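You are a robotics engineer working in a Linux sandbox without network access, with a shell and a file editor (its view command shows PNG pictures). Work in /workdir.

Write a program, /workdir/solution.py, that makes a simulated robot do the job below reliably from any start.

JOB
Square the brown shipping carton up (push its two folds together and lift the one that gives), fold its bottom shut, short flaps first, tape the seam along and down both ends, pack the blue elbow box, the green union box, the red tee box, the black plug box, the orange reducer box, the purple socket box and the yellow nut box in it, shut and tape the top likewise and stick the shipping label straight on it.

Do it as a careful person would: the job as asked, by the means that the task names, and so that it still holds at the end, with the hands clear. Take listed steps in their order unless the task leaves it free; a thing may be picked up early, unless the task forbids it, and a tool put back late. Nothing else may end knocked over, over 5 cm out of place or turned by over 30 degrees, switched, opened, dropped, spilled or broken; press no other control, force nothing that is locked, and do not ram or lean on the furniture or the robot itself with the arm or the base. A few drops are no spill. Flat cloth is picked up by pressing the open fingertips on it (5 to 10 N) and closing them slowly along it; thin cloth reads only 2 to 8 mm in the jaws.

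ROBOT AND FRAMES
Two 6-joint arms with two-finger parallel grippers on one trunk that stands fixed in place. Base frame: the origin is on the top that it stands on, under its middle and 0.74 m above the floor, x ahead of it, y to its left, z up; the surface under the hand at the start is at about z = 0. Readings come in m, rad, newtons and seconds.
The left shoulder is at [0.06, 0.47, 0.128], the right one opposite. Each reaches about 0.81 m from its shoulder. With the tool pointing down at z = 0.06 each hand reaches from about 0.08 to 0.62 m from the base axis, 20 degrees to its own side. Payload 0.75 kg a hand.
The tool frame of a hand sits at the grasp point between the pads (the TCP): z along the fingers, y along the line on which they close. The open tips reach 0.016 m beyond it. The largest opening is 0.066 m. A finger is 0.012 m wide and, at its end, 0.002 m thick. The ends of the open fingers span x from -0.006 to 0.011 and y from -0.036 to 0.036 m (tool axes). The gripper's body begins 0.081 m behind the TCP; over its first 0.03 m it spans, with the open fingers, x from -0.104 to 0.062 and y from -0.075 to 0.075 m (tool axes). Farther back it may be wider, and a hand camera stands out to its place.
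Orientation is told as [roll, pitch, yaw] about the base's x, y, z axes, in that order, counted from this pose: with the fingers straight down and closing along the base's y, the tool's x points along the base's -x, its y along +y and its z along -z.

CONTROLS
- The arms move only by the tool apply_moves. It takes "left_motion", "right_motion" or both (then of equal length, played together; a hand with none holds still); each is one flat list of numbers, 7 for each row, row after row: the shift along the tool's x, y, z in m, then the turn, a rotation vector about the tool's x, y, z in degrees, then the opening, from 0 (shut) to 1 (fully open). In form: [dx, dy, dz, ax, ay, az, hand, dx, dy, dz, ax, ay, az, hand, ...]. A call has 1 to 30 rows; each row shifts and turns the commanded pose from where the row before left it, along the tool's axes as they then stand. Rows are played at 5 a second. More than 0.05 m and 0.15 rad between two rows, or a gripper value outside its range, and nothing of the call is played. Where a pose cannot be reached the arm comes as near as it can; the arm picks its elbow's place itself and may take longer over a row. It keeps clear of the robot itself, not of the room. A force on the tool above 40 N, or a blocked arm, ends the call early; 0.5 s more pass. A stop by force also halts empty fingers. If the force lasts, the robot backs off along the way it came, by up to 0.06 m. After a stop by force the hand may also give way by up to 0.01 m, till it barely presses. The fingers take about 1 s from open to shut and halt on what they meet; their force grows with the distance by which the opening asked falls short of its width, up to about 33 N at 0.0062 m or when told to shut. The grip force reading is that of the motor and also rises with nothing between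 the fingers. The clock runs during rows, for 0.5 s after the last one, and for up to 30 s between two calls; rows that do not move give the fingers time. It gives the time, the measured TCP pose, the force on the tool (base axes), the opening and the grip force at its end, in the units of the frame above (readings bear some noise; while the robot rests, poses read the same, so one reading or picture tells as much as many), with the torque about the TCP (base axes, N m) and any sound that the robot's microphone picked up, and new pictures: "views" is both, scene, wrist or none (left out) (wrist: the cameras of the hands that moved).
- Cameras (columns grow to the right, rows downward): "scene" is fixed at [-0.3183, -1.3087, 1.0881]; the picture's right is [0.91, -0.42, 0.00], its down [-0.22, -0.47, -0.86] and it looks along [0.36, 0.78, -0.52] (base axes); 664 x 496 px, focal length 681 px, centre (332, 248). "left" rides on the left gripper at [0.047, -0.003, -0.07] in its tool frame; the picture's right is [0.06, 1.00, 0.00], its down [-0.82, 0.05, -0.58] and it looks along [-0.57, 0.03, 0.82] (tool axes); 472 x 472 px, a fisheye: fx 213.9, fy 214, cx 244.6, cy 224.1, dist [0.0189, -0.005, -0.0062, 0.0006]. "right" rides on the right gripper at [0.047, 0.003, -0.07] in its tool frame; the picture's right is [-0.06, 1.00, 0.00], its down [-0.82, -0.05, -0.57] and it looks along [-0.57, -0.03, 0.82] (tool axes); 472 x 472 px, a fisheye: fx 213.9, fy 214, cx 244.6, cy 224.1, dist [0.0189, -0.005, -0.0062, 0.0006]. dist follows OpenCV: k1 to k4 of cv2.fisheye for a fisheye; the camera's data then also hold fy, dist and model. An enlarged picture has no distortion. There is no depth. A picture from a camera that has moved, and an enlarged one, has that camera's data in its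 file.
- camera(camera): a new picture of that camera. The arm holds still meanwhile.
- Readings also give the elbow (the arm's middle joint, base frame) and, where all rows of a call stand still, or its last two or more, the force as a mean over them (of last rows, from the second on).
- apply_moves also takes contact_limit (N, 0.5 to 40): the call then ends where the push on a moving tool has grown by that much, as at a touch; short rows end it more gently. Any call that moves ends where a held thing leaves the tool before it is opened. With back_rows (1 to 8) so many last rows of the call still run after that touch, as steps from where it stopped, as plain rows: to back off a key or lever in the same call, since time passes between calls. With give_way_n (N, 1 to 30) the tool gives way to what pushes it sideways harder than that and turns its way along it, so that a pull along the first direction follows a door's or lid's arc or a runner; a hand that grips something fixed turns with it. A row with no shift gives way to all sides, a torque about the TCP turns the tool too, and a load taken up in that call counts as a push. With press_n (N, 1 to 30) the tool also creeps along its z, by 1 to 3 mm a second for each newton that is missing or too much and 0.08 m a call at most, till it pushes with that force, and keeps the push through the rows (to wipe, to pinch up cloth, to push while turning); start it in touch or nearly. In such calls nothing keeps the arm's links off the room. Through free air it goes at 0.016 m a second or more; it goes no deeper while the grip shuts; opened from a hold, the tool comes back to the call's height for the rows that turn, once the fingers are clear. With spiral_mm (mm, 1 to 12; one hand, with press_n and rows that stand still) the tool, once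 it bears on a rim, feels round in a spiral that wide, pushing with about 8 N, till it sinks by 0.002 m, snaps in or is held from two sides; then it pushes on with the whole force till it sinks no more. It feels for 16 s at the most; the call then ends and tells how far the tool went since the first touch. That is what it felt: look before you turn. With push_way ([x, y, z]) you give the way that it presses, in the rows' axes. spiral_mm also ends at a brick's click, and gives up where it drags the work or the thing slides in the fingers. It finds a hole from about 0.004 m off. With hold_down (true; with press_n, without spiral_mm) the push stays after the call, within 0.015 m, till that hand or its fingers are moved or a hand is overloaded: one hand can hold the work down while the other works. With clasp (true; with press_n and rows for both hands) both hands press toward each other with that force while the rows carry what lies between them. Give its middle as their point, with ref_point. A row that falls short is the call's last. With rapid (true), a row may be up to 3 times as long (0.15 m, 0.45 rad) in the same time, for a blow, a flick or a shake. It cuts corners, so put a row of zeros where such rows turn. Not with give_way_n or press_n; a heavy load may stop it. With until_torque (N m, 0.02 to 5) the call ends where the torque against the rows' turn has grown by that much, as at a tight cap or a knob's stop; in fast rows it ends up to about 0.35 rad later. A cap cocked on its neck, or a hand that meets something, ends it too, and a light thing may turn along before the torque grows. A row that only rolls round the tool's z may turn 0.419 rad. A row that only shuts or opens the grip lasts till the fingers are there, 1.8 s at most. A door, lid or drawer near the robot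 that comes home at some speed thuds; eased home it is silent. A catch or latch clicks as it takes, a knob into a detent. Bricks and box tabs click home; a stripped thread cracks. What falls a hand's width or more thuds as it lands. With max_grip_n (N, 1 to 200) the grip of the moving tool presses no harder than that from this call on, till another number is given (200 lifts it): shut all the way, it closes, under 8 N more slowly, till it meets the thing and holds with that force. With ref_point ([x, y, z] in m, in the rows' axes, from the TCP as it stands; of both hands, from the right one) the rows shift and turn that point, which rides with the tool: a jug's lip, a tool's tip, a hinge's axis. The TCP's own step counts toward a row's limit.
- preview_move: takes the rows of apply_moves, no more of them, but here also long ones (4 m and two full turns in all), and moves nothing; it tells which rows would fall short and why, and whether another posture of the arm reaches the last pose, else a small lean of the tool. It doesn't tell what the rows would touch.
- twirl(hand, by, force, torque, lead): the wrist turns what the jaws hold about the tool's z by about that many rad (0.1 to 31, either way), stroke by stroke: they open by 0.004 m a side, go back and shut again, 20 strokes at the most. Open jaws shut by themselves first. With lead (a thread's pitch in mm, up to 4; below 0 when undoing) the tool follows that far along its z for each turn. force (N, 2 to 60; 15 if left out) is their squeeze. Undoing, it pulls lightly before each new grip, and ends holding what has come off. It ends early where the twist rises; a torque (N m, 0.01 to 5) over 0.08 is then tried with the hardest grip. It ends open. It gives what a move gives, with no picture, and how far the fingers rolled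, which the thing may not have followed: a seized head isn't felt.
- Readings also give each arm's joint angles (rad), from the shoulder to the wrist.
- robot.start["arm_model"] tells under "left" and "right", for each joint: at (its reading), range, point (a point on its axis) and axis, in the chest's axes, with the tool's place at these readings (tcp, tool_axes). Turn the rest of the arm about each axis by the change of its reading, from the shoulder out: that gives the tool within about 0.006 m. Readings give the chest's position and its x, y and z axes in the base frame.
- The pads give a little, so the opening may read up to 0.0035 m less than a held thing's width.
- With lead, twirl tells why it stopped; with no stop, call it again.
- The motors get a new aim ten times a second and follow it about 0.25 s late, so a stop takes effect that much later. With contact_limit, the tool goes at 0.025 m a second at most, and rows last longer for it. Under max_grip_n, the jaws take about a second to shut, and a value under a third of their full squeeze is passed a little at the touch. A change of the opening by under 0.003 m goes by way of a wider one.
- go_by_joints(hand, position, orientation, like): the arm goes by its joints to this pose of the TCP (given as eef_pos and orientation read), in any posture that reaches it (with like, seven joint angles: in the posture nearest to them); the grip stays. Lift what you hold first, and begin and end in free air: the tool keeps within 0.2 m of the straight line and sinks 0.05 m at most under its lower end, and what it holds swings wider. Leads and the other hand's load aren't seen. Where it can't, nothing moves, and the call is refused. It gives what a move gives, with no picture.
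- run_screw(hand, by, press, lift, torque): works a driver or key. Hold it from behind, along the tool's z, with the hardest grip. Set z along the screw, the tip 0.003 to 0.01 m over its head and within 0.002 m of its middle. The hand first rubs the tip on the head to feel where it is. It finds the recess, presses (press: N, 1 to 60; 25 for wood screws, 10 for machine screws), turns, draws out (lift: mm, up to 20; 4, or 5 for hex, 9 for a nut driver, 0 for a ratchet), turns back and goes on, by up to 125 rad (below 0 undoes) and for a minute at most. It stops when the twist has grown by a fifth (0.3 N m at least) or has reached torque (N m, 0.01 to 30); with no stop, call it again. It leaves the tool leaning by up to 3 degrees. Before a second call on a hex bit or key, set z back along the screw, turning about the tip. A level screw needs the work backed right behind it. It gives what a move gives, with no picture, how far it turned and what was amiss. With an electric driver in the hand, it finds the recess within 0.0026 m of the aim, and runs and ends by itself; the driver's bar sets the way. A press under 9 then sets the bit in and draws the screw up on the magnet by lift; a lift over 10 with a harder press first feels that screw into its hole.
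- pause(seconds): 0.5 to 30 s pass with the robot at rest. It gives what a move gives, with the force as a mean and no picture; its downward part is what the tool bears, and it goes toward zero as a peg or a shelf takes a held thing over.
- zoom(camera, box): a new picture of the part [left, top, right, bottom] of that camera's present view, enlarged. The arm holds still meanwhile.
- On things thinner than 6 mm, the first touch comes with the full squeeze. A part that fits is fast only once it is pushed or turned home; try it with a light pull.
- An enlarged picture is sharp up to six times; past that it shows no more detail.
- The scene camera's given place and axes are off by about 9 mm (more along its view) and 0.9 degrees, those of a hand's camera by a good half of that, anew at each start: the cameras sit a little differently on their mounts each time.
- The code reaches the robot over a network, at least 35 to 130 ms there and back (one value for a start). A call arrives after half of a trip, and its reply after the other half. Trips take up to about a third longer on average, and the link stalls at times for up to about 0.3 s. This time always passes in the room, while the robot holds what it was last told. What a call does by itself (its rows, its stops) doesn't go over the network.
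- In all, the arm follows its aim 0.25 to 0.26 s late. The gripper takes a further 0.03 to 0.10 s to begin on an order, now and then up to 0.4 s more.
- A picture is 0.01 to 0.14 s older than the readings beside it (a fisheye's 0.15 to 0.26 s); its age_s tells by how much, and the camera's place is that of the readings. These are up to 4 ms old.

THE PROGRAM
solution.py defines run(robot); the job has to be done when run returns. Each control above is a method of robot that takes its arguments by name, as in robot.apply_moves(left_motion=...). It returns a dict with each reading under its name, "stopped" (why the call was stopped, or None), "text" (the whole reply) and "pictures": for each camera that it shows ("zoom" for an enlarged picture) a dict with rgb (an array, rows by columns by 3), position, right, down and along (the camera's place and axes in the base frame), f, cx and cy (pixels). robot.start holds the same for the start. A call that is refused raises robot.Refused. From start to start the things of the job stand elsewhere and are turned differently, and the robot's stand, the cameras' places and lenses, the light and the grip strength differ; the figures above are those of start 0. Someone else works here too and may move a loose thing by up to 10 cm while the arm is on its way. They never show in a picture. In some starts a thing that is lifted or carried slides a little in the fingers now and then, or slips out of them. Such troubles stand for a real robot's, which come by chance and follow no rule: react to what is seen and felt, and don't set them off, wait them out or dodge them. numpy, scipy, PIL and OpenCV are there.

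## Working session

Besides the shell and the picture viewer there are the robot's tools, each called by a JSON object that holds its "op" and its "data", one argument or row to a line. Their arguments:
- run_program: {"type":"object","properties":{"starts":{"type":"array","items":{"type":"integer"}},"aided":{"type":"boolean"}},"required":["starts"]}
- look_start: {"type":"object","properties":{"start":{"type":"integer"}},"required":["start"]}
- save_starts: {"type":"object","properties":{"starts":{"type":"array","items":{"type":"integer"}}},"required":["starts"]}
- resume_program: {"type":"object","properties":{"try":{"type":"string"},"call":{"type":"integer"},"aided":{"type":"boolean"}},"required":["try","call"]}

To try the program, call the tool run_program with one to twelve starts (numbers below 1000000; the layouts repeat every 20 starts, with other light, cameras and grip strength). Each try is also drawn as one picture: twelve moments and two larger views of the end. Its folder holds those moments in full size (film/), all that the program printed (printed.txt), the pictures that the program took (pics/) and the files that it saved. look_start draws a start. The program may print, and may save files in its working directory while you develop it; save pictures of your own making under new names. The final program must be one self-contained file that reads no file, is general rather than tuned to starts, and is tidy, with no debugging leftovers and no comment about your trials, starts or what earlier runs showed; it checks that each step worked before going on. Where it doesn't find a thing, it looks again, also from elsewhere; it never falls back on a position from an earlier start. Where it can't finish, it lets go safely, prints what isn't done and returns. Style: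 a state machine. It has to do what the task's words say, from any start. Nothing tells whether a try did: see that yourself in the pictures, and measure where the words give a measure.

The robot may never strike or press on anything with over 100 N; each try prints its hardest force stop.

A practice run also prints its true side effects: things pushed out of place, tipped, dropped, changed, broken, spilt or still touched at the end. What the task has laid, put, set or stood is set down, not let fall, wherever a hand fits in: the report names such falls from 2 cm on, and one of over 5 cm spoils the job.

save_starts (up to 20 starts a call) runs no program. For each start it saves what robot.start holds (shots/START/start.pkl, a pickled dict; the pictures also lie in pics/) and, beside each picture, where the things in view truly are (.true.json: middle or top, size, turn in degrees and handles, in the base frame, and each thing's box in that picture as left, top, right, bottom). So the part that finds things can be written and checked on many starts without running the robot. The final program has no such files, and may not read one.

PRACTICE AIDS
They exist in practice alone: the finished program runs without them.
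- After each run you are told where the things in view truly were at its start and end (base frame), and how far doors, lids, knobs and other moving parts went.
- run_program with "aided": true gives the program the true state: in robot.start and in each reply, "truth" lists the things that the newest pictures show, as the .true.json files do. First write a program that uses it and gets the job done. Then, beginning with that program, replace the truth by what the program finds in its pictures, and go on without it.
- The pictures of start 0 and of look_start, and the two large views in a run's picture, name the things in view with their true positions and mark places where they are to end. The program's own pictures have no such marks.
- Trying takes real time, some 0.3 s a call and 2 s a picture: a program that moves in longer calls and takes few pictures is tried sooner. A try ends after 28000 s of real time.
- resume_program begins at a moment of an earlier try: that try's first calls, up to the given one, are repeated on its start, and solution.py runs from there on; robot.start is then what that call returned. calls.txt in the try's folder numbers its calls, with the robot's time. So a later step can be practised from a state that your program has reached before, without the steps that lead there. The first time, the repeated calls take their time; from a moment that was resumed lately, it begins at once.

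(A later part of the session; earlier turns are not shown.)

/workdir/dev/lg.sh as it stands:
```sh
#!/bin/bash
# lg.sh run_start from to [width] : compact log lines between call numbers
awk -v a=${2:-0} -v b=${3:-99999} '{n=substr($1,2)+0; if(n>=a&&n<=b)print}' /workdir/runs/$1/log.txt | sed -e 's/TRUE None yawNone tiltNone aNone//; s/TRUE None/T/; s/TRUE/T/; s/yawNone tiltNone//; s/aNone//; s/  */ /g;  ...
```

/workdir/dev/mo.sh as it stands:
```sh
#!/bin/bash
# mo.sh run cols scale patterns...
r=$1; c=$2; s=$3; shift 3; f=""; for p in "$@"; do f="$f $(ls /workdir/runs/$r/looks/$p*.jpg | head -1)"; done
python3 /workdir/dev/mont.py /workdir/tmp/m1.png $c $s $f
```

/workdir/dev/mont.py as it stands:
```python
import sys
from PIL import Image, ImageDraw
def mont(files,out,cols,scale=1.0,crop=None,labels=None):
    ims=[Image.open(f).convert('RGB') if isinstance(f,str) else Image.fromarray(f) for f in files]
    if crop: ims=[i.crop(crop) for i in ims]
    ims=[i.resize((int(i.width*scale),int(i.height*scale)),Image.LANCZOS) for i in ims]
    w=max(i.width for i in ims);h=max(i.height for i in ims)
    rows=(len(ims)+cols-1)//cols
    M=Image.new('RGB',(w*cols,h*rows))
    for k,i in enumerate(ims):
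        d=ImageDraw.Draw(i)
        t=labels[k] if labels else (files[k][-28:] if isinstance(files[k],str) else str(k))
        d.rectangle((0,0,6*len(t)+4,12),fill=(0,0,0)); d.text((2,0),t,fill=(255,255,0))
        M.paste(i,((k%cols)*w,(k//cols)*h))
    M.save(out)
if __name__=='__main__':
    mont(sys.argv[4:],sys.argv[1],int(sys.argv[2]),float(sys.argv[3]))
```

```bash
cd /workdir; cat src/g_eyes.py; dev/lg.sh 083_start10 296 345 200
```

```text
# ---------------------------------------------------------------- finding and following the things

UNMOVED = np.array([0.0003, 0.0003, 0, 0.2 * DEG, 0, 0])
JUST_FOUND = np.array([0.007, 0.007, 0.0004, 7 * DEG, 0.002, 0.002])
IN_PADS = np.array([0.005, 0.0007, 0.005, 0.6 * DEG, 0.6 * DEG, 4 * DEG])
FOLDED_FLAT, FLAT_LEVEL = 2 * DEG, 0.0066
BOX_STANCES = ((BOX_SIZE[2] / 2, 0, 0), (BOX_SIZE[1] / 2, 90 * DEG, 0), (BOX_SIZE[0] / 2, 0, 89.5 * DEG))


def lying_carton(middle, yaw, skew):
    """The state of the carton on its front wall, with the flaps straight."""
    level = CARD + WIDTH / 2 * np.sin(skew)
    return np.r_[middle[:2], level, yaw, 90 * DEG, 0, skew, np.zeros(8)]


def framed_prints(view, height):
    """Middle and direction of the white patches in a black frame that, at this height, are the size of a box's print."""
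    found, white = [], view.rgb.min(axis=2)
    for level in (0.45, 0.7):
        _, patches, stats, _ = cv2.connectedComponentsWithStats((white > level).astype(np.uint8), connectivity=4)
        for k in np.flatnonzero((stats[:, cv2.CC_STAT_AREA] > 50) & (stats[:, cv2.CC_STAT_AREA] < 20000)):
            patch = (patches == k).astype(np.uint8)
            rays = view.rays(cv2.convexHull(cv2.findNonZero(patch))[:, 0])
            if rays[:, 2].max() < -0.3 and view.p[2] > height:
                corners = view.p + rays * (height - view.p[2]) / rays[:, 2:]
                middle, size, angle = cv2.minAreaRect(corners[:, :2].astype(np.float32))
                surround = view.rgb[cv2.dilate(patch, np.ones((5, 5), np.uint8)) > patch]
                if (0.038 < max(size) < 0.066 and 0.015 < min(size) < 0.032 and np.ptp(surround, axis=1).mean() < 0.14
                        and all(norm(middle - other) > 0.006 for other, _ in found)):
                    found.append((np.array(middle), (angle + 90 * (size[0] < size[1])) * DEG))
    return found


class Eyes:
    """Takes pictures and keeps the estimate in step with them."""

    def __init__(self, robot, arms):
        self.robot, self.arms, self.belief = robot, arms, arms.belief
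        self.white, self.whole = {}, {}
        self.tumbled, self.unsure, self.doubts = set(), set(), []
        self.stowed, self.floors, self.sealed = [], (0,), False

    def view(self, camera, picture):
        if camera != "scene" and picture.get("model") == "fisheye":
            self.arms.settle(camera, picture)
        balls = np.vstack([self.arms.balls(h)[:ARM_BALLS - 1 if h == camera else LOAD.start] for h in HANDS])
        view = View(picture, camera, self.belief, balls, self.white.get(camera))
        self.white[camera] = view.white
        self.whole.setdefault(camera, view)
        return view

    def look(self, camera):
        return self.view(camera, self.robot.camera(camera=camera)["pictures"][camera])

    def close_up(self, point, radius, camera="scene"):
        """An enlarged picture of a ball of space."""
        whole = self.whole[camera]
        whole.place()
        half = np.minimum(whole.focal[0] * radius / norm(point - whole.p), whole.size[1] / 2) * whole.size / whole.size[1]
        centre = np.clip(whole.pixels(np.asarray(point, float)), half, whole.size - half)
        box = np.round(np.r_[centre - half, centre + half]).astype(int).tolist()
        return self.view(camera, self.robot.zoom(camera=camera, box=box)["pictures"]["zoom"])

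    def study(self, views, fingers=False, guesses=()):
        """Refine the whole estimate. What is not where it should be is searched for in the same pictures."""
        belief = self.belief
        names = [n for n in belief.things() if n in THINGS or fingers and n.split()[0] in [v.camera for v in views]]
        for name in names:
            if name in THINGS and name != "leaflet":
                belief.loosen(name, UNMOVED)
        before = belief.snapshot()
        match = fit_edges(views, names)
        lost = [n for n in names if match.denies(n) or n == "carton" and (guesses or match.flaws(n))
                or n == "gun" and {0, 1} & set(match.flaws(n))]
        lost = [n for n in lost if n in THINGS and n not in self.stowed]
        maybe_reversed = match.doubts("black") and "black" not in (*lost, *self.stowed, *belief.holder)
        if lost or maybe_reversed:
            belief.restore(before)
            if maybe_reversed:
                self.seek("black", views)
            for name in lost:
                if not (self.seek_carton(views, guesses) if name == "carton" else self.seek(name, views)):
                    names.remove(name)
                    self.unsure.add(name)
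            match = fit_edges(views, names) if names else Match()
        self.unsure -= {name for name in names if match.confirms(name)}
        if match.confirms("carton"):
            self.doubts = []
        return match

    def trial(self, name, state, spread, views, alone=False):
        """How well a thing's outline can be fitted from one starting state; the estimate stays as it is."""
        belief = self.belief
        with belief.supposing():
            if alone:
                belief.cov[:] = 0
            belief.set(name, state, spread)
            match = fit_edges(views, [name], rounds=3)
            fitted = belief[name].copy()
        for view in views:
            view.place()
        seen, matched = match.tally(name)
        unmistakable = name != "black" or match.confirms(name, 1, least=7) or matched > 0.8 * (match.name == name).sum() > 15
        return Trial(matched - 0.8 * (seen - matched), match.confirms(name) and unmistakable, fitted)

    def over_carton(self, point):
        p, R = self.belief.pose("carton")
        return (np.abs((point - p) @ R)[:2] < (LENGTH / 2, WIDTH / 2)).all()

    def guesses(self, name, colours):
        """States in which a thing would explain a patch of its colour."""
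        if name in BOXES:
            stances = BOX_STANCES if name in self.tumbled else BOX_STANCES[:1]
            return [[(*p[:2], floor + z, yaw, roll, pitch) for z, roll, pitch in stances for yaw in np.arange(4) * np.pi / 4]
                    for floor in self.floors for p, area in colours.patches(name, floor + 0.022)
                    if 0.0005 < area < 0.007 and self.may_lie(name, p) and (floor == 0 or self.over_carton(p))]
        if name == "carton":
            return [[lying_carton(p, yaw * DEG, FOLDED_FLAT) for yaw in (-120, -90, -60)]
                    for p, area in colours.patches("card", FLAT_LEVEL) if area > 0.008]
        if name == "feeder":
            return [[(*p[:2], FEEDER_SIZE[2] / 2, yaw * DEG, 0, 0) for yaw in (-130, -90, -50)]
                    for p, area in colours.patches("slate", 0.04) if 0.002 < area < 0.03]
        if name == "gun":
            turns = itertools.product(range(0, 360, 40), (0, 180)) if name in self.tumbled else [(-35, 0), (0, 0), (35, 0)]
            states = [np.array([0, 0, GUN_WIDTH / 2, yaw * DEG, roll * DEG, 0]) for yaw, roll in turns]
            return [[state + np.r_[(p - attitude(state) @ ROLL) * FLAT, 0, 0, 0] for state in states]
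                    for p, area in colours.patches("tape", 0.035) if 0.002 < area < 0.016]
        if name == "leaflet":
            return [[(x, y, 0, 0, 0, 30 * DEG) for x in (0.46, 0.54)] for y in (-0.03, 0.04, 0.11)]
        return []

    def by_print(self, view):
        """States in which the black box would explain a white patch; it has no colour to be found by."""
        states = []
        for top in np.add(self.floors, BOX_SIZE[2]):
            for middle, yaw in framed_prints(view, top):
                states += [np.r_[np.r_[middle, top] - turn(2, a) @ PRINT_AT, a, 0, 0] for a in (yaw, yaw + np.pi)]
        if "black" in self.belief:
            states += [self.belief["black"] + a * np.eye(6)[3] for a in (0, np.pi)]
        return [state for state in states if self.may_lie("black", state[:3])]

    def may_lie(self, name, p):
        """A box lies on the bench, in the carton or on a box in it, and not where another one is."""
        others = [p - self.belief.pose(n)[0] for n in BOXES if n != name and n in self.belief and n not in self.unsure]
        borne = p[2] < 0.05 or self.over_carton(p) and any(norm(away[:2]) < 0.04 for away in others)
        return borne and p[1] > -0.2 and all(norm(away) > 0.03 for away in others)

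    def seek(self, name, views):
        """Search each picture for a thing that rests on the bench. Tells whether it was found."""
        belief = self.belief
        if name in belief.holder:
            return self.seek_held(name, views)
        if name not in THINGS:
            return False
        reach = {"carton": 0.09, "feeder": 0.05, "leaflet": 0.045}.get(name, 0.02)
        swing = (8 if name == "leaflet" else 22) * DEG
        spread = np.r_[JUST_FOUND, 0.002, np.full(8, 0.004)] if name == "carton" else JUST_FOUND
        anywhere = name not in belief or name in self.unsure or name in self.tumbled
        trials = []
        for view in views:
            colours = ColourMap(view, name)
            groups = [group for group in self.guesses(name, colours) if anywhere or norm(group[0][:2] - belief[name][:2]) < 0.18]
            found = [best_by_colour([colours], group, reach, swing) for group in groups[:8]]
            turns = range(0, 360 if name == "black" else 180 if name in BOXES else 1, 45)
            starts = [state + turned * DEG * np.eye(len(state))[3]
                      for state, support, _ in sorted(found, key=lambda f: -f[1] * f[2])[:2]
                      if support > (0.1 if name == "leaflet" else 0.35) for turned in turns]
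            if name == "black":
                starts += [state for state in self.by_print(view) if anywhere or norm(state[:2] - belief[name][:2]) < 0.18]
            trials += [(self.trial(name, state, spread, [view], alone=True), view) for state in starts]
        trials = [(trial, view) for trial, view in trials if trial.good]
        if trials:
            best, view = max(trials, key=lambda pair: pair[0].score)
            belief.set(name, best.state, spread)
            belief.tie(name, view.p, view.twists())
        return bool(trials)

    def seek_held(self, name, views):
        """A held thing can pivot about the line between the pads, and slide across it."""
        p, R = self.belief[name][:3].copy(), attitude(self.belief[name])
        starts = [as_state(pivot @ p, pivot @ R) for pivot in turn(1, np.arange(-56, 41, 8) * DEG)]
        best = max((self.trial(name, state, IN_PADS, views) for state in starts), key=lambda t: t.score)
        if best.good:
            self.belief.set(name, best.state, IN_PADS)
        return best.good

    def seek_carton(self, views, guesses):
        """Search round the carton's expected state and some others, then for the flaps that do not fit."""
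        belief = self.belief
        spread = np.maximum(belief.spread("carton"), np.r_[0.008, 0.008, 0, 4 * DEG, np.zeros(11)])
        starts = [belief["carton"].copy(), *guesses, *self.doubts]
        trials = [self.trial("carton", state, spread, views) for state in starts]
        if not max(trials, key=lambda t: t.score).good:
            maps = [ColourMap(view, "carton") for view in views]
            moved = [best_by_colour(maps, [state], 0.09, 25 * DEG)[0] for state in starts]
            trials += [self.trial("carton", state, spread, views) for state in moved]
        best = max(trials, key=lambda t: t.score)
        before = belief.snapshot()
        belief.set("carton", best.state, spread)
        if belief["carton"][SKEW] > 45 * DEG and abs(belief["carton"][4]) < 20 * DEG and not self.sealed:
            for flap in (FRONT, BACK, RIGHT, LEFT):
                self.seek_flap(views, flap)
            best = self.trial("carton", belief["carton"].copy(), belief.spread("carton"), views)
        if not best.good:
            belief.restore(before)
        return best.good

    def seek_flap(self, views, flap):
        """Try an upper flap at every angle, and take the best if it is clearly better than the expected one."""
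        state = self.belief["carton"]

        def support(angle):
            state[UPPER + flap], total = angle, 0.0
            for view in views:
                outline = Outline(view, ["carton"], only=4 + flap)
                if len(outline.point):
                    offsets, strength, hidden = outline.search(8)
                    near = np.abs(offsets) < 1 + 0.003 * view.focal[0] / outline.dist[:, None]
                    met = ((strength > 0.15) & near).any(axis=1)
                    total += met.sum() - 0.7 * (~met & ~hidden & ~outline.alike).sum()
            return total

        expected = state[UPPER + flap]
        angles = np.r_[expected, np.arange(-70, 96, 5) * DEG]
        scores = np.array([support(angle) for angle in angles])
        state[UPPER + flap] = expected
        if scores.max() > max(scores[0], 0) + 8:
            self.belief.set("carton", [angles[scores.argmax()]], [4 * DEG], first=UPPER + flap)


Trial = collections.namedtuple("Trial", "score good state")


#296 t606 leave l[-3 -1 1] w54 T [316 -32 52] yaw-50.0 tilt90 a88 bT-51 fT-50
#297 t606 look l 0.1s car 133/145 
#297 t606 ===== pack cpu 40 pics 104 real 992
#297 t606 go l 0.97 [-1, 0, 0.07] q[-0.2 -0.3 2.3 -0. 1.1 -1.9]
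#301 t611 look ls 0.2s car 16/16 
#302 t613 down l[-3 0 -2] w66 T [316 -32 52] yaw-50.0 tilt90 a88 bT-51
#304 t616 lift l[-3 0 -2] w41 T [316 -32 52] yaw-50.0 tilt90 a88 bT-51
#305 t616 look l 0.1s gre 51/51[,4,1,-2] 
#305 t616 go l 0.25 ['green', (-0.028, -0.033), 0, 1] q[-1.1 0.5 0.9 -0. 1.4 -1.8]
#308 t620 look ls 0.2s car 354/375 gre 78/80[,3,-1,-1] ora 16/25 
#309 t623 above l[-3 0 -5] w41 T [316 -32 52] yaw-50.0 tilt90 a88 bB90 bT-51 fB90 lB90
#310 t624 down l[-3 0 -4] w41 T [316 -32 52] yaw-50.0 tilt90 a88 bB90 fB90 lB90 rB90
#311 t625 open l[-3 0 -4] w54 T [318 -36 52] yaw-50.0 tilt90 a88 bB90 fB90 lB90 rB90
#312 t628 leave l[-2 0 3] w54 T [318 -36 52] yaw-50.0 tilt90 a88 bT-51 fT-50
#313 t628 look l 0.1s car 136/142 gre 12/24 
#313 t628 go l 0.87 q[-1.2 0.3 1.2 -0. 1.5 0. ]
#317 t633 look ls 0.2s car 405/433 gun 22/35 lea 6/10 blu 17/29 gre 15/31 
#317 t633 go l 0.89 q[-1.3 0.3 1.1 0.1 1.6 -0.6]
#320 t635 look ls 1.5s car 417/434 blu 20/29 UNSURE ['green']
#321 t635 go r 0.99 q[1. -0.6 2.2 -0. 1.3 0. ]
#324 t642 go l 0.97 q[-1. -0.4 2.1 -0. 1.2 0. ]
#326 t644 go r 0.99 q[1.5 -0.8 2.3 -0. 1.4 0. ]
#328 t646 go l 0.89 q[-1.5 -0.2 1.9 0. 1.5 0. ]
#330 t648 go r 0.97 q[0.6 0. 1.7 -0. 1.2 0. ]
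#332 t651 go l 0.98 q[-0.6 0.1 1.6 -0. 1.2 0. ]
#334 t653 go r 0.98 q[0.3 -1.1 2.4 -0. 1.6 0.1]
#336 t656 go l 0.97 q[-0.4 -1. 2.4 -0. 1.5 0.1]
#338 t659 go r 0.88 q[1.4 -1.2 2.3 -0. 2. 0.2]
#340 t662 go r 0.96 q[0.1 -0.2 1.9 -0. 1.2 0. ]
#342 t665 go l 0.58 q[0.4 -0.5 2.3 -0.2 1.8 2.8]
#344 t669 go l 0.95 q[-0.2 -0.2 1.9 -0. 1.2 0. ]
```

```bash
cd /workdir; cat src/e_view.py
```

```text
# ---------------------------------------------------------------- pictures

# hue and its tolerance (degrees), least and greatest saturation, least and greatest brightness
COLOURS = {"card": (33, 8, 0.24, 0.8, 0.05, 1.3), "tape": (30, 10, 0.5, 1.1, 0.15, 1.6),
           "blue": (218, 16, 0.4, 1.1, 0.25, 1.6), "green": (138, 25, 0.32, 1.1, 0.15, 1.6),
           "red": (0, 9, 0.42, 1.1, 0.2, 1.6), "orange": (19.5, 7, 0.5, 1.1, 0.3, 1.6),
           "purple": (261, 18, 0.32, 1.1, 0.2, 1.6), "yellow": (47, 8, 0.5, 1.1, 0.3, 1.6),
           "black": (0, 999, -1, 0.4, -1, 0.42), "slate": (0, 999, -1, 0.55, -1, 0.5),
           "paper": (0, 999, -1, 0.2, 0.75, 9), "print": (0, 999, -1, 0.3, 0.45, 9),
           "grey": (0, 999, -1, 0.4, -1, 0.95)}
NEAREST = 0.036  # a camera shows nothing sharply that is nearer


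def likeness(rgb, colour, rim=False):
    """From 0 to 1: how well white-balanced pixels fit a named colour (paler, on a thin or glossy rim)."""
    hue, tolerance, dull, vivid, dark, bright = COLOURS[colour]
    if rim and colour in (*BOXES, "tape"):
        tolerance, dull, bright = tolerance + 5, dull * 0.45, bright + 0.12
    h, s, v = np.moveaxis(cv2.cvtColor(np.ascontiguousarray(rgb), cv2.COLOR_RGB2HSV), 2, 0)
    fit = ramp(np.abs(wrap(h - hue, 360)), tolerance + 3, tolerance - 3)
    fit *= ramp(s, dull - 0.05, dull + 0.05) * ramp(s, vivid + 0.05, vivid - 0.05)
    return fit * ramp(v, dark - 0.04, dark + 0.04) * ramp(v, bright + 0.06, bright - 0.06)


def robot_likeness(rgb):
    """From 0 to 1: dark and without colour, as the arms and the rim of a fisheye are."""
    top = rgb.max(axis=-1)
    return ramp(top, 0.52, 0.42) * np.maximum(ramp((top - rgb.min(axis=-1)) / (top + 1e-3), 0.3, 0.2), top < 0.06)


class View:
    """A picture, with the white of the bench scaled to one, and the camera that took it."""

    def __init__(self, picture, camera, belief, balls, white=None):
        self.camera, self.belief = camera, belief
        rgb = picture["rgb"].astype(np.float32)
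        self.white = self.find_white(rgb) if white is None else white
        self.rgb = cv2.GaussianBlur(rgb / self.white, (0, 0), 0.6)
        self.size = np.array(rgb.shape[1::-1])
        self.focal = np.array([picture["f"], picture.get("fy", picture["f"])])
        self.centre = np.array([picture["cx"], picture["cy"]]) - 0.5
        self.dist = picture["dist"] if picture.get("model") == "fisheye" else None
        self.told_p = np.array(picture["position"], float)
        self.told_R = frame(picture["along"], np.array(picture["down"], float))
        self.balls = balls
        if camera != "scene":
            self.in_tool = forward(camera, belief.read[camera])[1].T @ self.told_R
        self.place()

    @staticmethod
    def find_white(rgb):
        pixels = rgb[::4, ::4].reshape(-1, 3)
        top = pixels.max(axis=1)
        plain = pixels[(top - pixels.min(axis=1) < 0.24 * top) & (top > 110) & (top < 252)]
        if len(plain) < 50:
            return np.full(3, 200, np.float32)
        level = plain.sum(axis=1)
        return np.median(plain[level >= np.percentile(level, 40)], axis=0)

    def place(self):
        """Put the camera where the estimate has it."""
        if self.camera == "scene":
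            e = self.belief["scene"]
            self.p, self.R = self.told_p + e[3:], rot(e[:3]) @ self.told_R
        else:
            e = self.belief[self.camera][MOUNT]
            p, R = self.belief.tool(self.camera)
            self.p, self.R = p + R @ (CAMERA_AT[self.camera] + e[3:]), R @ rot(e[:3]) @ self.in_tool

    def twists(self):
        """How the camera moves with every entry of the estimate."""
        belief = self.belief
        if self.camera == "scene":
            J = np.zeros((6, len(belief.mean)))
            J[:, belief.slot["scene"]] = free_twists(np.eye(3), self.p)
        else:
            J = belief.tool_twists(self.camera)
            J[:, belief.slot[self.camera]][:, MOUNT] = free_twists(belief.tool(self.camera)[1], self.p)
        return J

    def bend(self, angle):
        k, a = self.dist, angle * angle
        return angle * (1 + a * (k[0] + a * (k[1] + a * (k[2] + a * k[3]))))

    def pixels(self, points):
        local = (points - self.p) @ self.R
        if self.dist is None:
            return self.centre + self.focal * local[..., :2] / np.maximum(local[..., 2:], 1e-3)
        r = np.hypot(local[..., 0], local[..., 1]) + 1e-12
        angle = np.minimum(np.arctan2(r, local[..., 2]), 1.5)
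        return self.centre + self.focal * local[..., :2] * (self.bend(angle) / r)[..., None]

    def rays(self, pixels):
        xy = (np.asarray(pixels, float) - self.centre) / self.focal
        if self.dist is None:
            return unit(np.concatenate([xy, np.ones(xy.shape[:-1] + (1,))], axis=-1)) @ self.R.T
        r = np.hypot(xy[..., 0], xy[..., 1])[..., None] + 1e-12
        angle = np.minimum(r, 1.4)
        for _ in range(3):
            angle = np.minimum(angle + r - self.bend(angle), 1.5)
        return np.concatenate([xy / r * np.sin(angle), np.cos(angle)], axis=-1) @ self.R.T

    def shows(self, pixels):
        inside = ((pixels > 2) & (pixels < self.size - 3)).all(axis=-1)
        if self.dist is not None:
            inside &= np.linalg.norm((pixels - self.centre) / self.focal, axis=-1) < 1.07
        return inside

    def sample(self, pixels, image=None):
        """Values of the picture (or of a map made from it) at a two-dimensional array of pixels."""
        return cv2.remap(self.rgb if image is None else image, pixels.astype(np.float32), None,
                         cv2.INTER_LINEAR, borderMode=cv2.BORDER_CONSTANT)


def cast(origin, rays, solids):
    """Distance, index and normal of the first of the placed solids that each ray meets."""
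    depth, index, normal = np.full(len(rays), np.inf), np.full(len(rays), -1), np.zeros((len(rays), 3))
    for i, (solid, R, p) in enumerate(solids):
        away = p - origin
        reach, dist = norm(solid.half), norm(away)
        near = np.flatnonzero(rays @ away > (np.sqrt(dist ** 2 - reach ** 2) if dist > reach else -dist))
        if len(near):
            t, face = solid.hit(-away @ R, rays[near] @ R)
            nearer = t < depth[near]
            k = near[nearer]
            depth[k], index[k], normal[k] = t[nearer], i, solid.normals[face[nearer]] @ R.T
    return depth, index, normal


def behind_balls(origin, points, balls):
    """Which points are hidden from the origin by any of the balls (x, y, z, radius)."""
    if not len(balls):
        return np.zeros(len(points), bool)
    sight, away = points - origin, balls[:, :3] - origin
    dist = np.linalg.norm(sight, axis=1, keepdims=True)
    along = np.clip(sight / dist @ away.T, 0, dist)
    return ((away ** 2).sum(axis=1) - along ** 2 < balls[:, 3] ** 2).any(axis=1)


class Outline:
    """Points on the visible outlines of some things, and the picture's edges near them."""

    PEAKS = 4

    def __init__(self, view, names, only=None):
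        belief, self.view = view.belief, view
        self.owners = [(name, i) for name in belief.things() for i in range(len(MODELS[name].solids))]
        solids = belief.solids(belief.things()) + FIXTURES
        found = [self.points_on(k, *solids[k]) for k, (name, i) in enumerate(self.owners)
                 if name in names and only in (None, i)]
        solid, edge, local, point, outward = (np.concatenate(column) for column in zip(*found))
        sight = point - view.p
        dist = np.linalg.norm(sight, axis=1, keepdims=True)
        nudge = np.minimum(0.0015, 0.008 * dist) * outward
        _, inner, inner_normal = cast(view.p, unit(sight - nudge), solids)
        depth, outer, outer_normal = cast(view.p, unit(sight + 4 * nudge), solids)
        colours = np.array([part[0].colour for part in solids] + [""])
        alike = (colours[outer] == colours[solid]) & (outer >= 0)
        distinct = ((inner_normal * outer_normal).sum(axis=1) < 0.8) | (depth > dist[:, 0] + 0.025)
        keep = ((inner == solid) & (depth > dist[:, 0] - 0.004) & (~alike | distinct) & (dist[:, 0] > NEAREST)
                & view.shows(view.pixels(point)) & ~behind_balls(view.p, point, view.balls))
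        self.solid, self.local, self.point, self.dist = solid[keep], local[keep], point[keep], dist[keep, 0]
        self.colour, self.alike, self.behind = colours[solid[keep]], alike[keep], colours[outer[keep]]
        self.name, self.part = (np.array(column)[self.solid] for column in zip(*self.owners))
        _, group, crowd = np.unique(self.solid * 1000 + edge[keep], return_inverse=True, return_counts=True)
        self.share = np.minimum(1, 4 / crowd[group])
        self.pixel = view.pixels(self.point)
        stretch = np.stack([view.pixels(self.point + 1e-5 * axis) - self.pixel for axis in (X, Y, Z)], axis=2) / 1e-5
        tangent = unit(np.einsum("nij,nj->ni", stretch, np.cross(sight[keep], outward[keep])))
        self.normal = np.column_stack([tangent[:, 1], -tangent[:, 0]])
        self.gradient = np.einsum("ni,nij->nj", self.normal, stretch)
        sign = np.sign((self.gradient * outward[keep]).sum(axis=1, keepdims=True))
        self.normal, self.gradient = self.normal * sign, self.gradient * sign

    def points_on(self, index, solid, R, p):
        view = self.view
        eye = (view.p - p) @ R
        facing = solid.normals @ eye > solid.offsets
        edges = np.flatnonzero(solid.drawn & (facing[solid.faces[:, 0]] != facing[solid.faces[:, 1]]))
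        a, b = solid.starts[edges], solid.ends[edges]
        span = np.linalg.norm(unit(a - eye) - unit(b - eye), axis=1) * view.focal[0]
        counts = np.clip(span / 7 + 0.6, 0, 20).astype(int) * (np.linalg.norm(b - a, axis=1) > 0.005)
        k = np.repeat(np.arange(len(edges)), counts)
        t = (np.arange(len(k)) - np.repeat(np.cumsum(counts) - counts, counts) + 0.8) / (counts[k] + 0.6)
        local = a[k] + (b - a)[k] * t[:, None]
        outward = unit(np.cross((b - a)[k], local - eye))
        outward *= np.sign((outward * (local - solid.corners.mean(axis=0))).sum(axis=1, keepdims=True))
        return np.full(len(k), index), edges[k], local, p + local @ R.T, outward @ R.T

    def jacobian(self):
        """How far the points move across their edges with every entry of the estimate."""
        belief = self.view.belief
        moved = np.hstack([np.cross(self.point, self.gradient), self.gradient])
        J = -moved @ self.view.twists()
        for name in np.unique(self.name):
            own, state = self.name == name, belief[name]
            for j, step in enumerate(1e-5 * np.eye(len(state)), belief.slot[name].start):
                axes, centres = belief.parts(name, state + step)
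                shifted = centres[self.part[own]] + np.einsum("nij,nj->ni", axes[self.part[own]], self.local[own])
                J[own, j] = ((shifted - self.point[own]) * self.gradient[own]).sum(axis=1) / 1e-5
            if name in belief.holder:
                J[own] += moved[own] @ belief.tool_twists(belief.holder[name])
        return J

    def search(self, window):
        """Offsets and strengths of the best few edges across each point, and whether it is hidden."""
        offsets = np.arange(-window - 4, window + 4.1, 0.5)
        rgb = self.view.sample(self.pixel[:, None] + self.normal[:, None] * offsets[:, None])
        own = np.zeros(rgb.shape[:2])
        for colour in np.unique(self.colour):
            own[self.colour == colour] = likeness(rgb[self.colour == colour], colour, rim=True)
        dark = robot_likeness(rgb)
        dark[np.isin(self.colour, ("black", "slate")) | np.isin(self.behind, ("black", "slate"))] = 0
        step = np.linalg.norm(np.diff(np.log(rgb + 0.15), axis=1), axis=2)
        step = step[:, :-1] + step[:, 1:]
        middle, before, after = step[:, 7:-7], step[:, 6:-8], step[:, 8:-6]
        inside = np.maximum(own[:, 2:-14], own[:, 5:-11])
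        outside = np.minimum(own[:, 14:-2], own[:, 16:])
        fitting = np.where(self.alike[:, None], 0.6 * np.maximum(own[:, 14:-2], own[:, 16:]), 1 - outside)
        suiting = inside * fitting * (1 - np.minimum(dark[:, 14:-2], dark[:, 16:]))
        centre = len(offsets) // 2
        hidden = dark[:, centre - 6:centre + 9].mean(axis=1) > 0.35
        black = (self.name == "black") & ~self.alike
        if black.any():
            suiting[black], hidden[black] = self.black_edges(rgb[black], inside[black], self.colour[black] == "print")
        strength = ramp(middle, 0.025, 0.16) * suiting * (middle > before) * (middle >= after)
        strength *= 0.6 + 0.4 * ramp(middle, 0, 0.6)
        exact = offsets[8:-8] + 0.25 * (after - before) / np.maximum(2 * middle - before - after, 1e-6)
        best = np.argsort(-strength, axis=1)[:, :self.PEAKS]
        return np.take_along_axis(exact, best, 1), np.take_along_axis(strength, best, 1), hidden

    @staticmethod
    def black_edges(rgb, inside, on_print):
        """Gloss can make the black box grey, so its edges are told by which side is brighter. Against dark it has none."""
        level, grey, centre = np.log(rgb.mean(axis=2) + 0.15), likeness(rgb, "grey"), rgb.shape[1] // 2
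        rise = level[:, 10:-6] - level[:, 6:-10]
        suiting = np.where(on_print[:, None], ramp(-rise, 0.03, 0.15) * inside * np.maximum(grey[:, 10:-6], grey[:, 12:-4]),
                           ramp(rise, 0.03, 0.15) * np.maximum(grey[:, 4:-12], grey[:, 6:-10]))
        dim = rgb[:, centre:centre + 9].max(axis=(1, 2)) < 0.5
        return suiting, ~on_print & dim & (grey[:, centre - 4:centre].min(axis=1) > 0.5)


class Match:
    """Which outline points of a fit could be seen, and which of them met an edge in the picture."""

    def __init__(self, name=(), part=(), counted=(), matched=()):
        self.name, self.part = np.array(name, str), np.array(part, int)
        self.counted, self.matched = np.array(counted, bool), np.array(matched, bool)

    def tally(self, name, part=None):
        own = (self.name == name) & (self.part == (self.part if part is None else part))
        return int(self.counted[own].sum()), int(self.matched[own].sum())

    def confirms(self, name, part=None, least=10):
        seen, matched = self.tally(name, part)
        return matched >= least and matched >= (0.4 if name == "label" else 0.6) * seen

    def denies(self, name, part=None):
        seen, matched = self.tally(name, part)
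        return seen >= 14 and matched < (0.3 if name == "label" else 0.45) * seen

    def doubts(self, name):
        seen, matched = self.tally(name)
        return seen >= 30 and matched < 0.75 * seen

    def flaws(self, name):
        """The parts of a thing that are plainly in view and do not fit."""
        return [part for part in np.unique(self.part[self.name == name])
                if self.denies(name, part) and self.tally(name, part)[0] >= 16]


def fit_edges(views, names, rounds=4):
    """Refine the estimate with pictures (one per camera at the most) by the outlines of some things."""
    belief = views[0].belief
    start = belief.mean.copy()
    for freedom in np.geomspace(1, 0.05, rounds):
        for view in views:
            view.place()
        outlines = [o for o in (Outline(view, names) for view in views) if len(o.point)]
        if not outlines:
            belief.mean = start
            return Match()
        name, part, share, alike = (np.concatenate([getattr(o, k) for o in outlines])
                                    for k in ("name", "part", "share", "alike"))
        grain = np.concatenate([np.hypot(0.45, 0.0008 * o.view.focal[0] / o.dist) for o in outlines])
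        J = np.vstack([o.jacobian() for o in outlines])
        used = np.flatnonzero(J.any(axis=0))
        J, prior = J[:, used], belief.cov[np.ix_(used, used)]
        doubt = np.minimum(freedom * np.sqrt(((J @ prior) * J).sum(axis=1)), 22)
        window = int(np.clip(2.5 * doubt.max(), 6, 50))
        offsets, strength, hidden = (np.concatenate(column) for column in zip(*(o.search(window) for o in outlines)))
        so_far, shift = J @ (belief.mean - start)[used], np.zeros(len(J))
        for cooling in (1, 1, 0.7, 0.5, 0.35, 0.25):
            width = np.hypot(1.3 * grain, cooling * doubt)[:, None]
            vote = strength * np.exp(-0.5 * ((offsets - shift[:, None]) / width) ** 2)
            total = vote.sum(axis=1) + 1e-9
            target = (vote * offsets).sum(axis=1) / total
            weight = total / (total + 0.12) * share / (grain ** 2 + (0.4 * cooling * doubt) ** 2)
            information = (J.T * weight) @ J
            spread = np.eye(len(used)) + information @ prior
            pull = np.linalg.solve(spread, J.T @ (weight * (target + so_far)))
            shift = J @ (prior @ pull) - so_far
        belief.mean = start + belief.cov[:, used] @ pull
    cov = belief.cov - belief.cov[:, used] @ np.linalg.solve(spread, information) @ belief.cov[used]
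    belief.cov = (cov + cov.T) / 2
    for view in views:
        view.place()
    matched = ((strength > 0.15) & (np.abs(offsets - shift[:, None]) < 1 + 1.5 * grain[:, None])).any(axis=1)
    match = Match(name, part, matched | (~hidden & ~alike), matched)
    match.outlines = outlines
    return match


class ColourMap:
    """Where a picture speaks for (+1) or against (-1) a thing, and where it cannot tell (0)."""

    CELL = 4

    def __init__(self, view, name):
        self.view, self.name, belief = view, name, view.belief
        self.grid = np.stack(np.meshgrid(*(np.arange(1.5, n, self.CELL) for n in view.size)), axis=-1)
        self.rays = view.rays(self.grid.reshape(-1, 2))
        others = belief.solids([n for n in belief.things() if n != name]) + FIXTURES
        self.depth = cast(view.p, self.rays, others)[0]
        self.depth[behind_balls(view.p, view.p + 2 * self.rays, view.balls) | ~view.shows(self.grid).ravel()] = 0
        self.to_bench = np.where(self.rays[:, 2] < -0.02, -view.p[2] / np.minimum(self.rays[:, 2], -0.02), 9)
        self.free = (self.depth > self.to_bench - 0.03).reshape(self.grid.shape[:2])
        self.maps = {}

    def enlarge(self, cells):
        return cv2.resize(cells.astype(np.float32), None, fx=self.CELL, fy=self.CELL)[:self.view.size[1], :self.view.size[0]]

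    def __getitem__(self, colour):
        if colour not in self.maps:
            rgb = self.view.rgb
            like = likeness(rgb, colour)
            if colour in ("black", "slate"):
                like *= self.enlarge(cv2.erode(self.free.astype(np.uint8), np.ones((3, 3), np.uint8)))
            if self.name in BOXES:
                like = self.filled(like)
            known = np.maximum(like, 1 - robot_likeness(rgb)) * self.enlarge(self.depth.reshape(self.free.shape) > 0)
            self.maps[colour] = cv2.GaussianBlur((2 * like - 1) * known, (0, 0), 1.0)
        return self.maps[colour]

    @staticmethod
    def filled(like):
        """A box's colour, spread over the white labels that it surrounds."""
        mask = cv2.morphologyEx((like > 0.4).astype(np.uint8), cv2.MORPH_CLOSE, np.ones((7, 7), np.uint8))
        for contour in cv2.findContours(mask, cv2.RETR_EXTERNAL, cv2.CHAIN_APPROX_SIMPLE)[0]:
            cv2.fillConvexPoly(mask, cv2.convexHull(contour), 1)
        return mask.astype(np.float32)

    def patches(self, colour, height):
        """Place at a height, and area, of the free patches of a colour on the bench."""
        mask = (self.view.sample(self.grid, self[colour]) > 0.2) & self.free
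        count, _, stats, centres = cv2.connectedComponentsWithStats(mask.astype(np.uint8))
        rays = self.view.rays(centres[1:] * self.CELL + 1.5)
        reach = (height - self.view.p[2]) / np.minimum(rays[:, 2], -1e-3)
        areas = stats[1:, cv2.CC_STAT_AREA] * (self.CELL * reach / self.view.focal[0]) ** 2
        return [(p, area) for p, area in zip(self.view.p + reach[:, None] * rays, areas)
                if -0.05 < p[0] < 0.68 and abs(p[1]) < 0.62]

    def scores(self, state, shifts, turns):
        """Mean support for the thing at a state moved by each turn and shift, and the area that this rests on."""
        view = self.view
        solids = list(zip(MODELS[self.name].solids, *view.belief.parts(self.name, state)))
        depth, index, _ = cast(view.p, self.rays, solids)
        colours = np.array([part[0].colour.replace("print", self.name) for part in solids] + [""])[index]
        seen = np.flatnonzero((depth < self.depth) & ~np.isin(colours, ("", "paper")))
        total = np.zeros((len(turns), len(shifts)))
        if not len(seen):
            return total, 0.0
        area = ((self.CELL * depth[seen] / view.focal[0]) ** 2).sum()
        seen = seen[np.linspace(0, len(seen) - 1, min(len(seen), 220)).astype(int)]
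        local = view.p + depth[seen, None] * self.rays[seen] - state[:3]
        for colour in np.unique(colours[seen]):
            points = (local[colours[seen] == colour] @ turn(2, turns).transpose(0, 2, 1))[:, None] + shifts[:, None]
            pixels = view.pixels(points.reshape(total.size, -1, 3) + state[:3])
            total += view.sample(pixels, self[colour]).sum(axis=1).reshape(total.shape)
        return total / len(seen), area


def best_by_colour(maps, guesses, reach, swing):
    """The state near any of the guesses that the colours support best, and that support (up to one)."""
    def improve(state, reach, swing, count):
        steps = np.linspace(-reach, reach, count)
        shifts = np.array([(x, y, 0) for x in steps for y in steps])
        turns = np.linspace(-swing, swing, 5 if swing else 1)
        scores, areas = zip(*(m.scores(state, shifts, turns) for m in maps))
        total = sum(score * area for score, area in zip(scores, areas))
        i, j = np.unravel_index(total.argmax(), total.shape)
        state = state.copy()
        state[:3] += shifts[j]
        state[3] += turns[i]
        return total[i, j], sum(areas), state

    tried = [improve(np.array(guess, float), reach, swing, int(np.clip(reach / 0.007, 3, 6)) * 2 + 1) for guess in guesses]
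    total, area, state = max(tried, key=lambda result: result[0])
    for _ in range(2):
        reach, swing = reach / 3, swing / 2.5
        total, area, state = improve(state, reach, swing, 7)
    return state, total / (area + 1e-9), area
```

```bash
cd /workdir; dev/mo.sh 083_start10 3 1 297_l 308_l 313_l 317_l 320_l 320_s
```

```text
(no output)
```

View /workdir/tmp/m1.png

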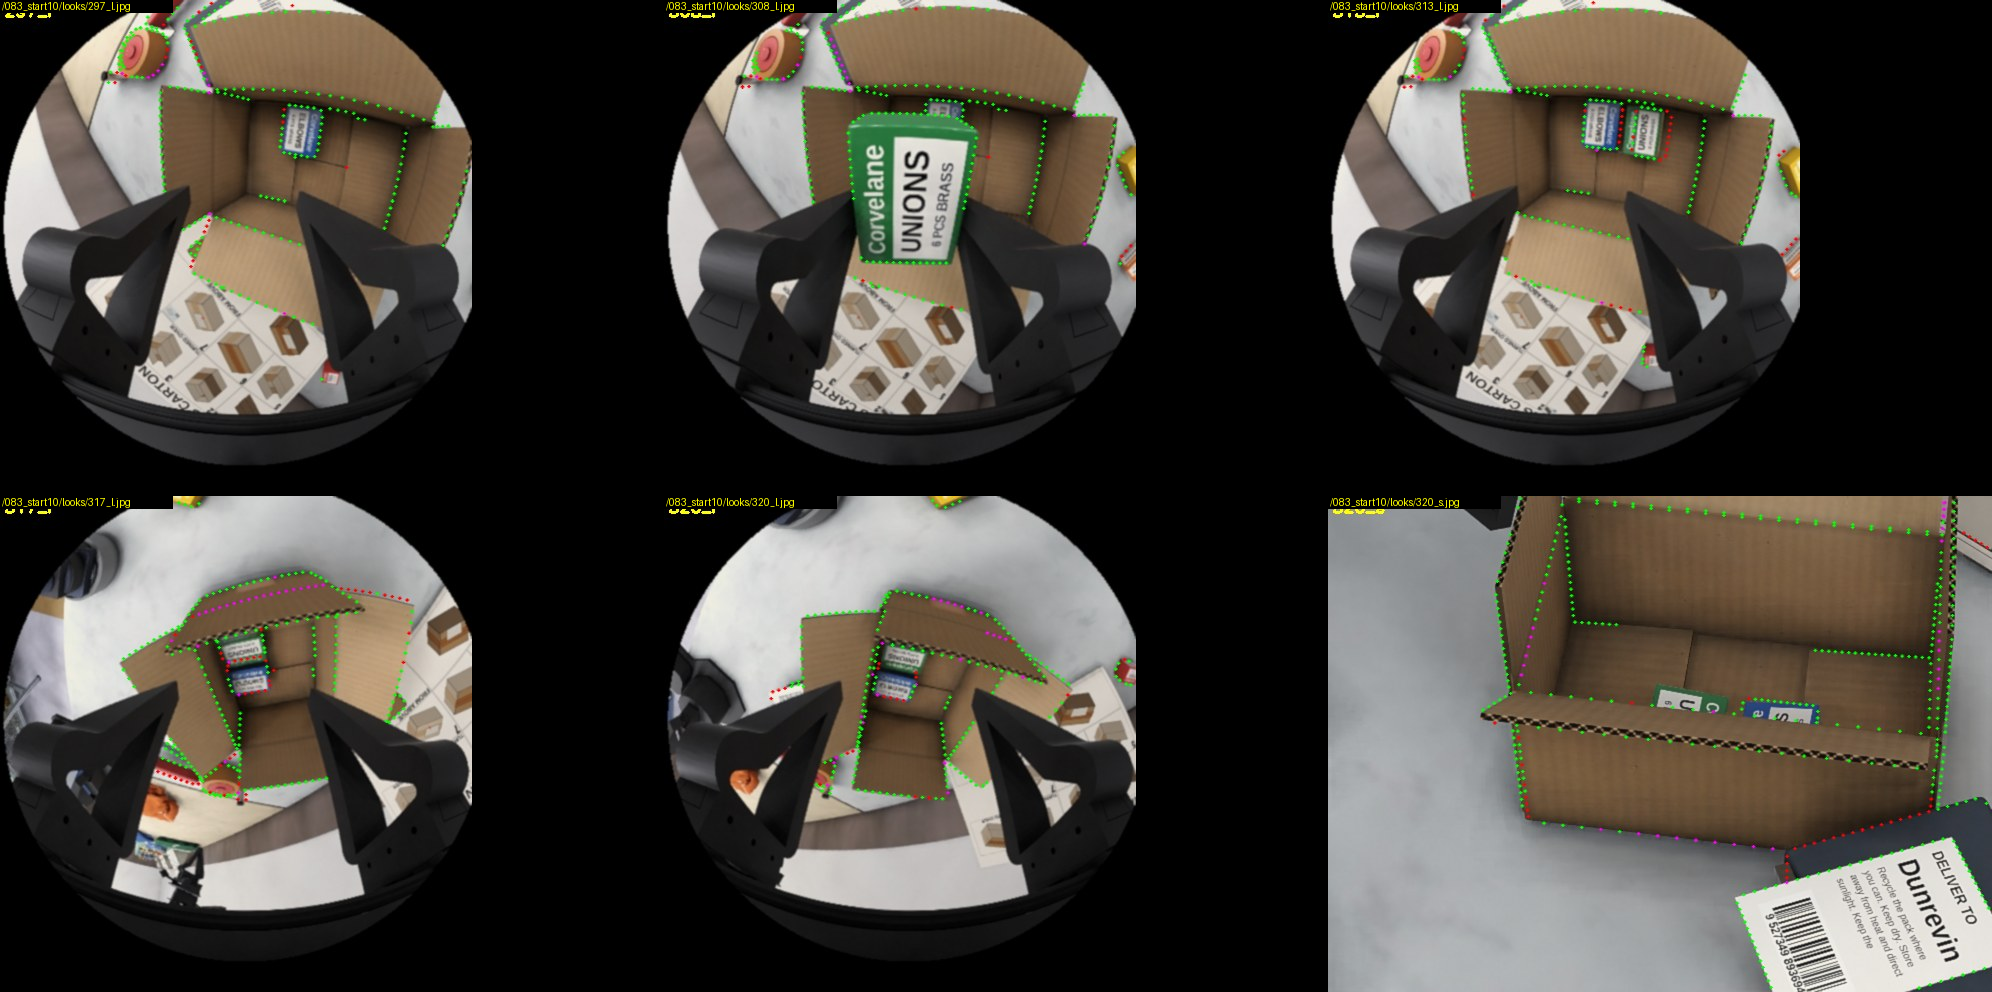

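```bash
cd /workdir; dev/lg.sh 083_start11 272 317 200; ls runs/083_start11/looks | tail -22 | tr '\n' ' '
```

```text
#273 t573 look ls 0.3s car 299/319 blu 71/86[,3,5,-1] 
#274 t576 above l[1 1 -3] w42 T [324 -53 52] yaw-55.0 tilt90 a88 bB90 fB90 fT-50 lB90
#275 t577 down l[1 2 -3] w42 T [324 -53 52] yaw-55.0 tilt90 a88 bB90 fB90 lB90 rB90
#276 t578 open l[1 1 -4] w54 T [324 -53 52] yaw-55.0 tilt90 a88 bB90 fB90 lB90 rB90
#277 t580 leave l[2 -1 3] w54 T [324 -53 52] yaw-55.0 tilt90 a88 bT-48 fT-50
#278 t580 found blue [342 -16 26] [35. -0. 0.]
#278 t580 look l 0.6s car 98/112 lea 11/16 
#278 t580 ===== pack cpu 38 pics 99 real 968
#278 t580 go l 0.94 [1, 0, 0.07] q[-0.1 -0.4 2.4 -0. 1.1 -0.2]
#282 t587 look ls 0.2s gre 51/102[-45,25,0] 
#283 t589 down l[0 -2 -1] w66 T [324 -53 52] yaw-55.0 tilt90 a88 bT-48
#285 t592 TROUBLE pick_box:2036 < pack_box:2980 < do_pack:3221 :: the green box was missed
#285 t592 ===== recover cpu 38 pics 101 real 982
#286 t594 l[0 -2 -1] w66 T [324 -53 52] yaw-55.0 tilt90 a88 bT-48
#286 t594 ===== pack cpu 38 pics 101 real 983
#286 t594 go l 0.98 q[-1.1 -0. 1.7 0. 1. -0. ] r 0.99 q[1. -0.3 1.9 -0. 1. 0. ]
#291 t599 look lrs 1.8s car 389/443 gun 4/9 UNSURE ['green']
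#291 t599 go l 0.87 q[-0.1 -1. 2.3 -0. 1.6 -0. ]
#294 t606 found green [327 430 21] [9. 90. -0.]
#294 t606 look ls 1.1s car 23/24 
#294 t606 ===== pack cpu 41 pics 106 real 1006
#294 t606 go l 0.98 [-1, 0, 0.07] q[-0.2 -0.2 2.2 -0. 1.1 -0.3]
#297 t609 look ls 0.2s car 18/18 
#298 t611 down l[1 -1 -1] w66 T [324 -53 52] yaw-55.0 tilt90 a88 bB90 bT-48
#300 t614 TROUBLE pick_box:2036 < pack_box:2980 < do_pack:3221 :: the green box was missed
#300 t614 ===== recover cpu 42 pics 108 real 1017
#301 t615 l[2 -1 -1] w66 T [324 -53 52] yaw-55.0 tilt90 a88 bB90 bT-48
#301 t615 ===== pack cpu 42 pics 108 real 1018
#301 t615 go l 0.98 q[-1.1 -0. 1.7 0. 1. -0. ] r 1.00 q[1. -0.3 1.9 -0. 1. 0. ]
#305 t618 look lrs 0.4s car 378/442 gun 3/8 UNSURE ['green']
#305 t618 go l 0.87 q[-0.2 -0.8 2.2 -0. 1.4 -0. ]
#308 t623 look ls 0.2s car 48/48 
#308 t623 ===== pack cpu 43 pics 113 real 1031
#308 t623 go l 0.99 [-1, 0, 0.07] q[-0.2 -0.2 2.2 -0. 1.1 -0.3]
#311 t626 look ls 0.2s car 19/19 
#312 t627 down l[1 1 -2] w66 T [324 -53 52] yaw-55.0 tilt90 a88 bB90 bT-48
#314 t630 TROUBLE pick_box:2036 < pack_box:2980 < do_pack:3221 :: the green box was missed
#314 t630 ===== recover cpu 43 pics 115 real 1042
#315 t632 l[2 1 0] w66 T [324 -53 52] yaw-55.0 tilt90 a88 bB90 bT-48
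#315 t632 ===== give_up cpu 43 pics 115 real 1044
#317 t636 END cpu 43 pics 115 real 1049 {('pack', 'top', 1): 3}
282_l.jpg 282_s.jpg 291.pkl 291_l.jpg 291_r.jpg 291_s.jpg 294.pkl 294_l.jpg 294_s.jpg 297.pkl 297_l.jpg 297_s.jpg 305.pkl 305_l.jpg 305_r.jpg 305_s.jpg 308.pkl 308_l.jpg 308_s.jpg 311.pkl 311_l.jpg 311_s.jpg 
```

```bash
cd /workdir; dev/mo.sh 083_start11 3 1 282_l 282_s 291_l 294_l 297_l 297_s
```

```text
(no output)
```

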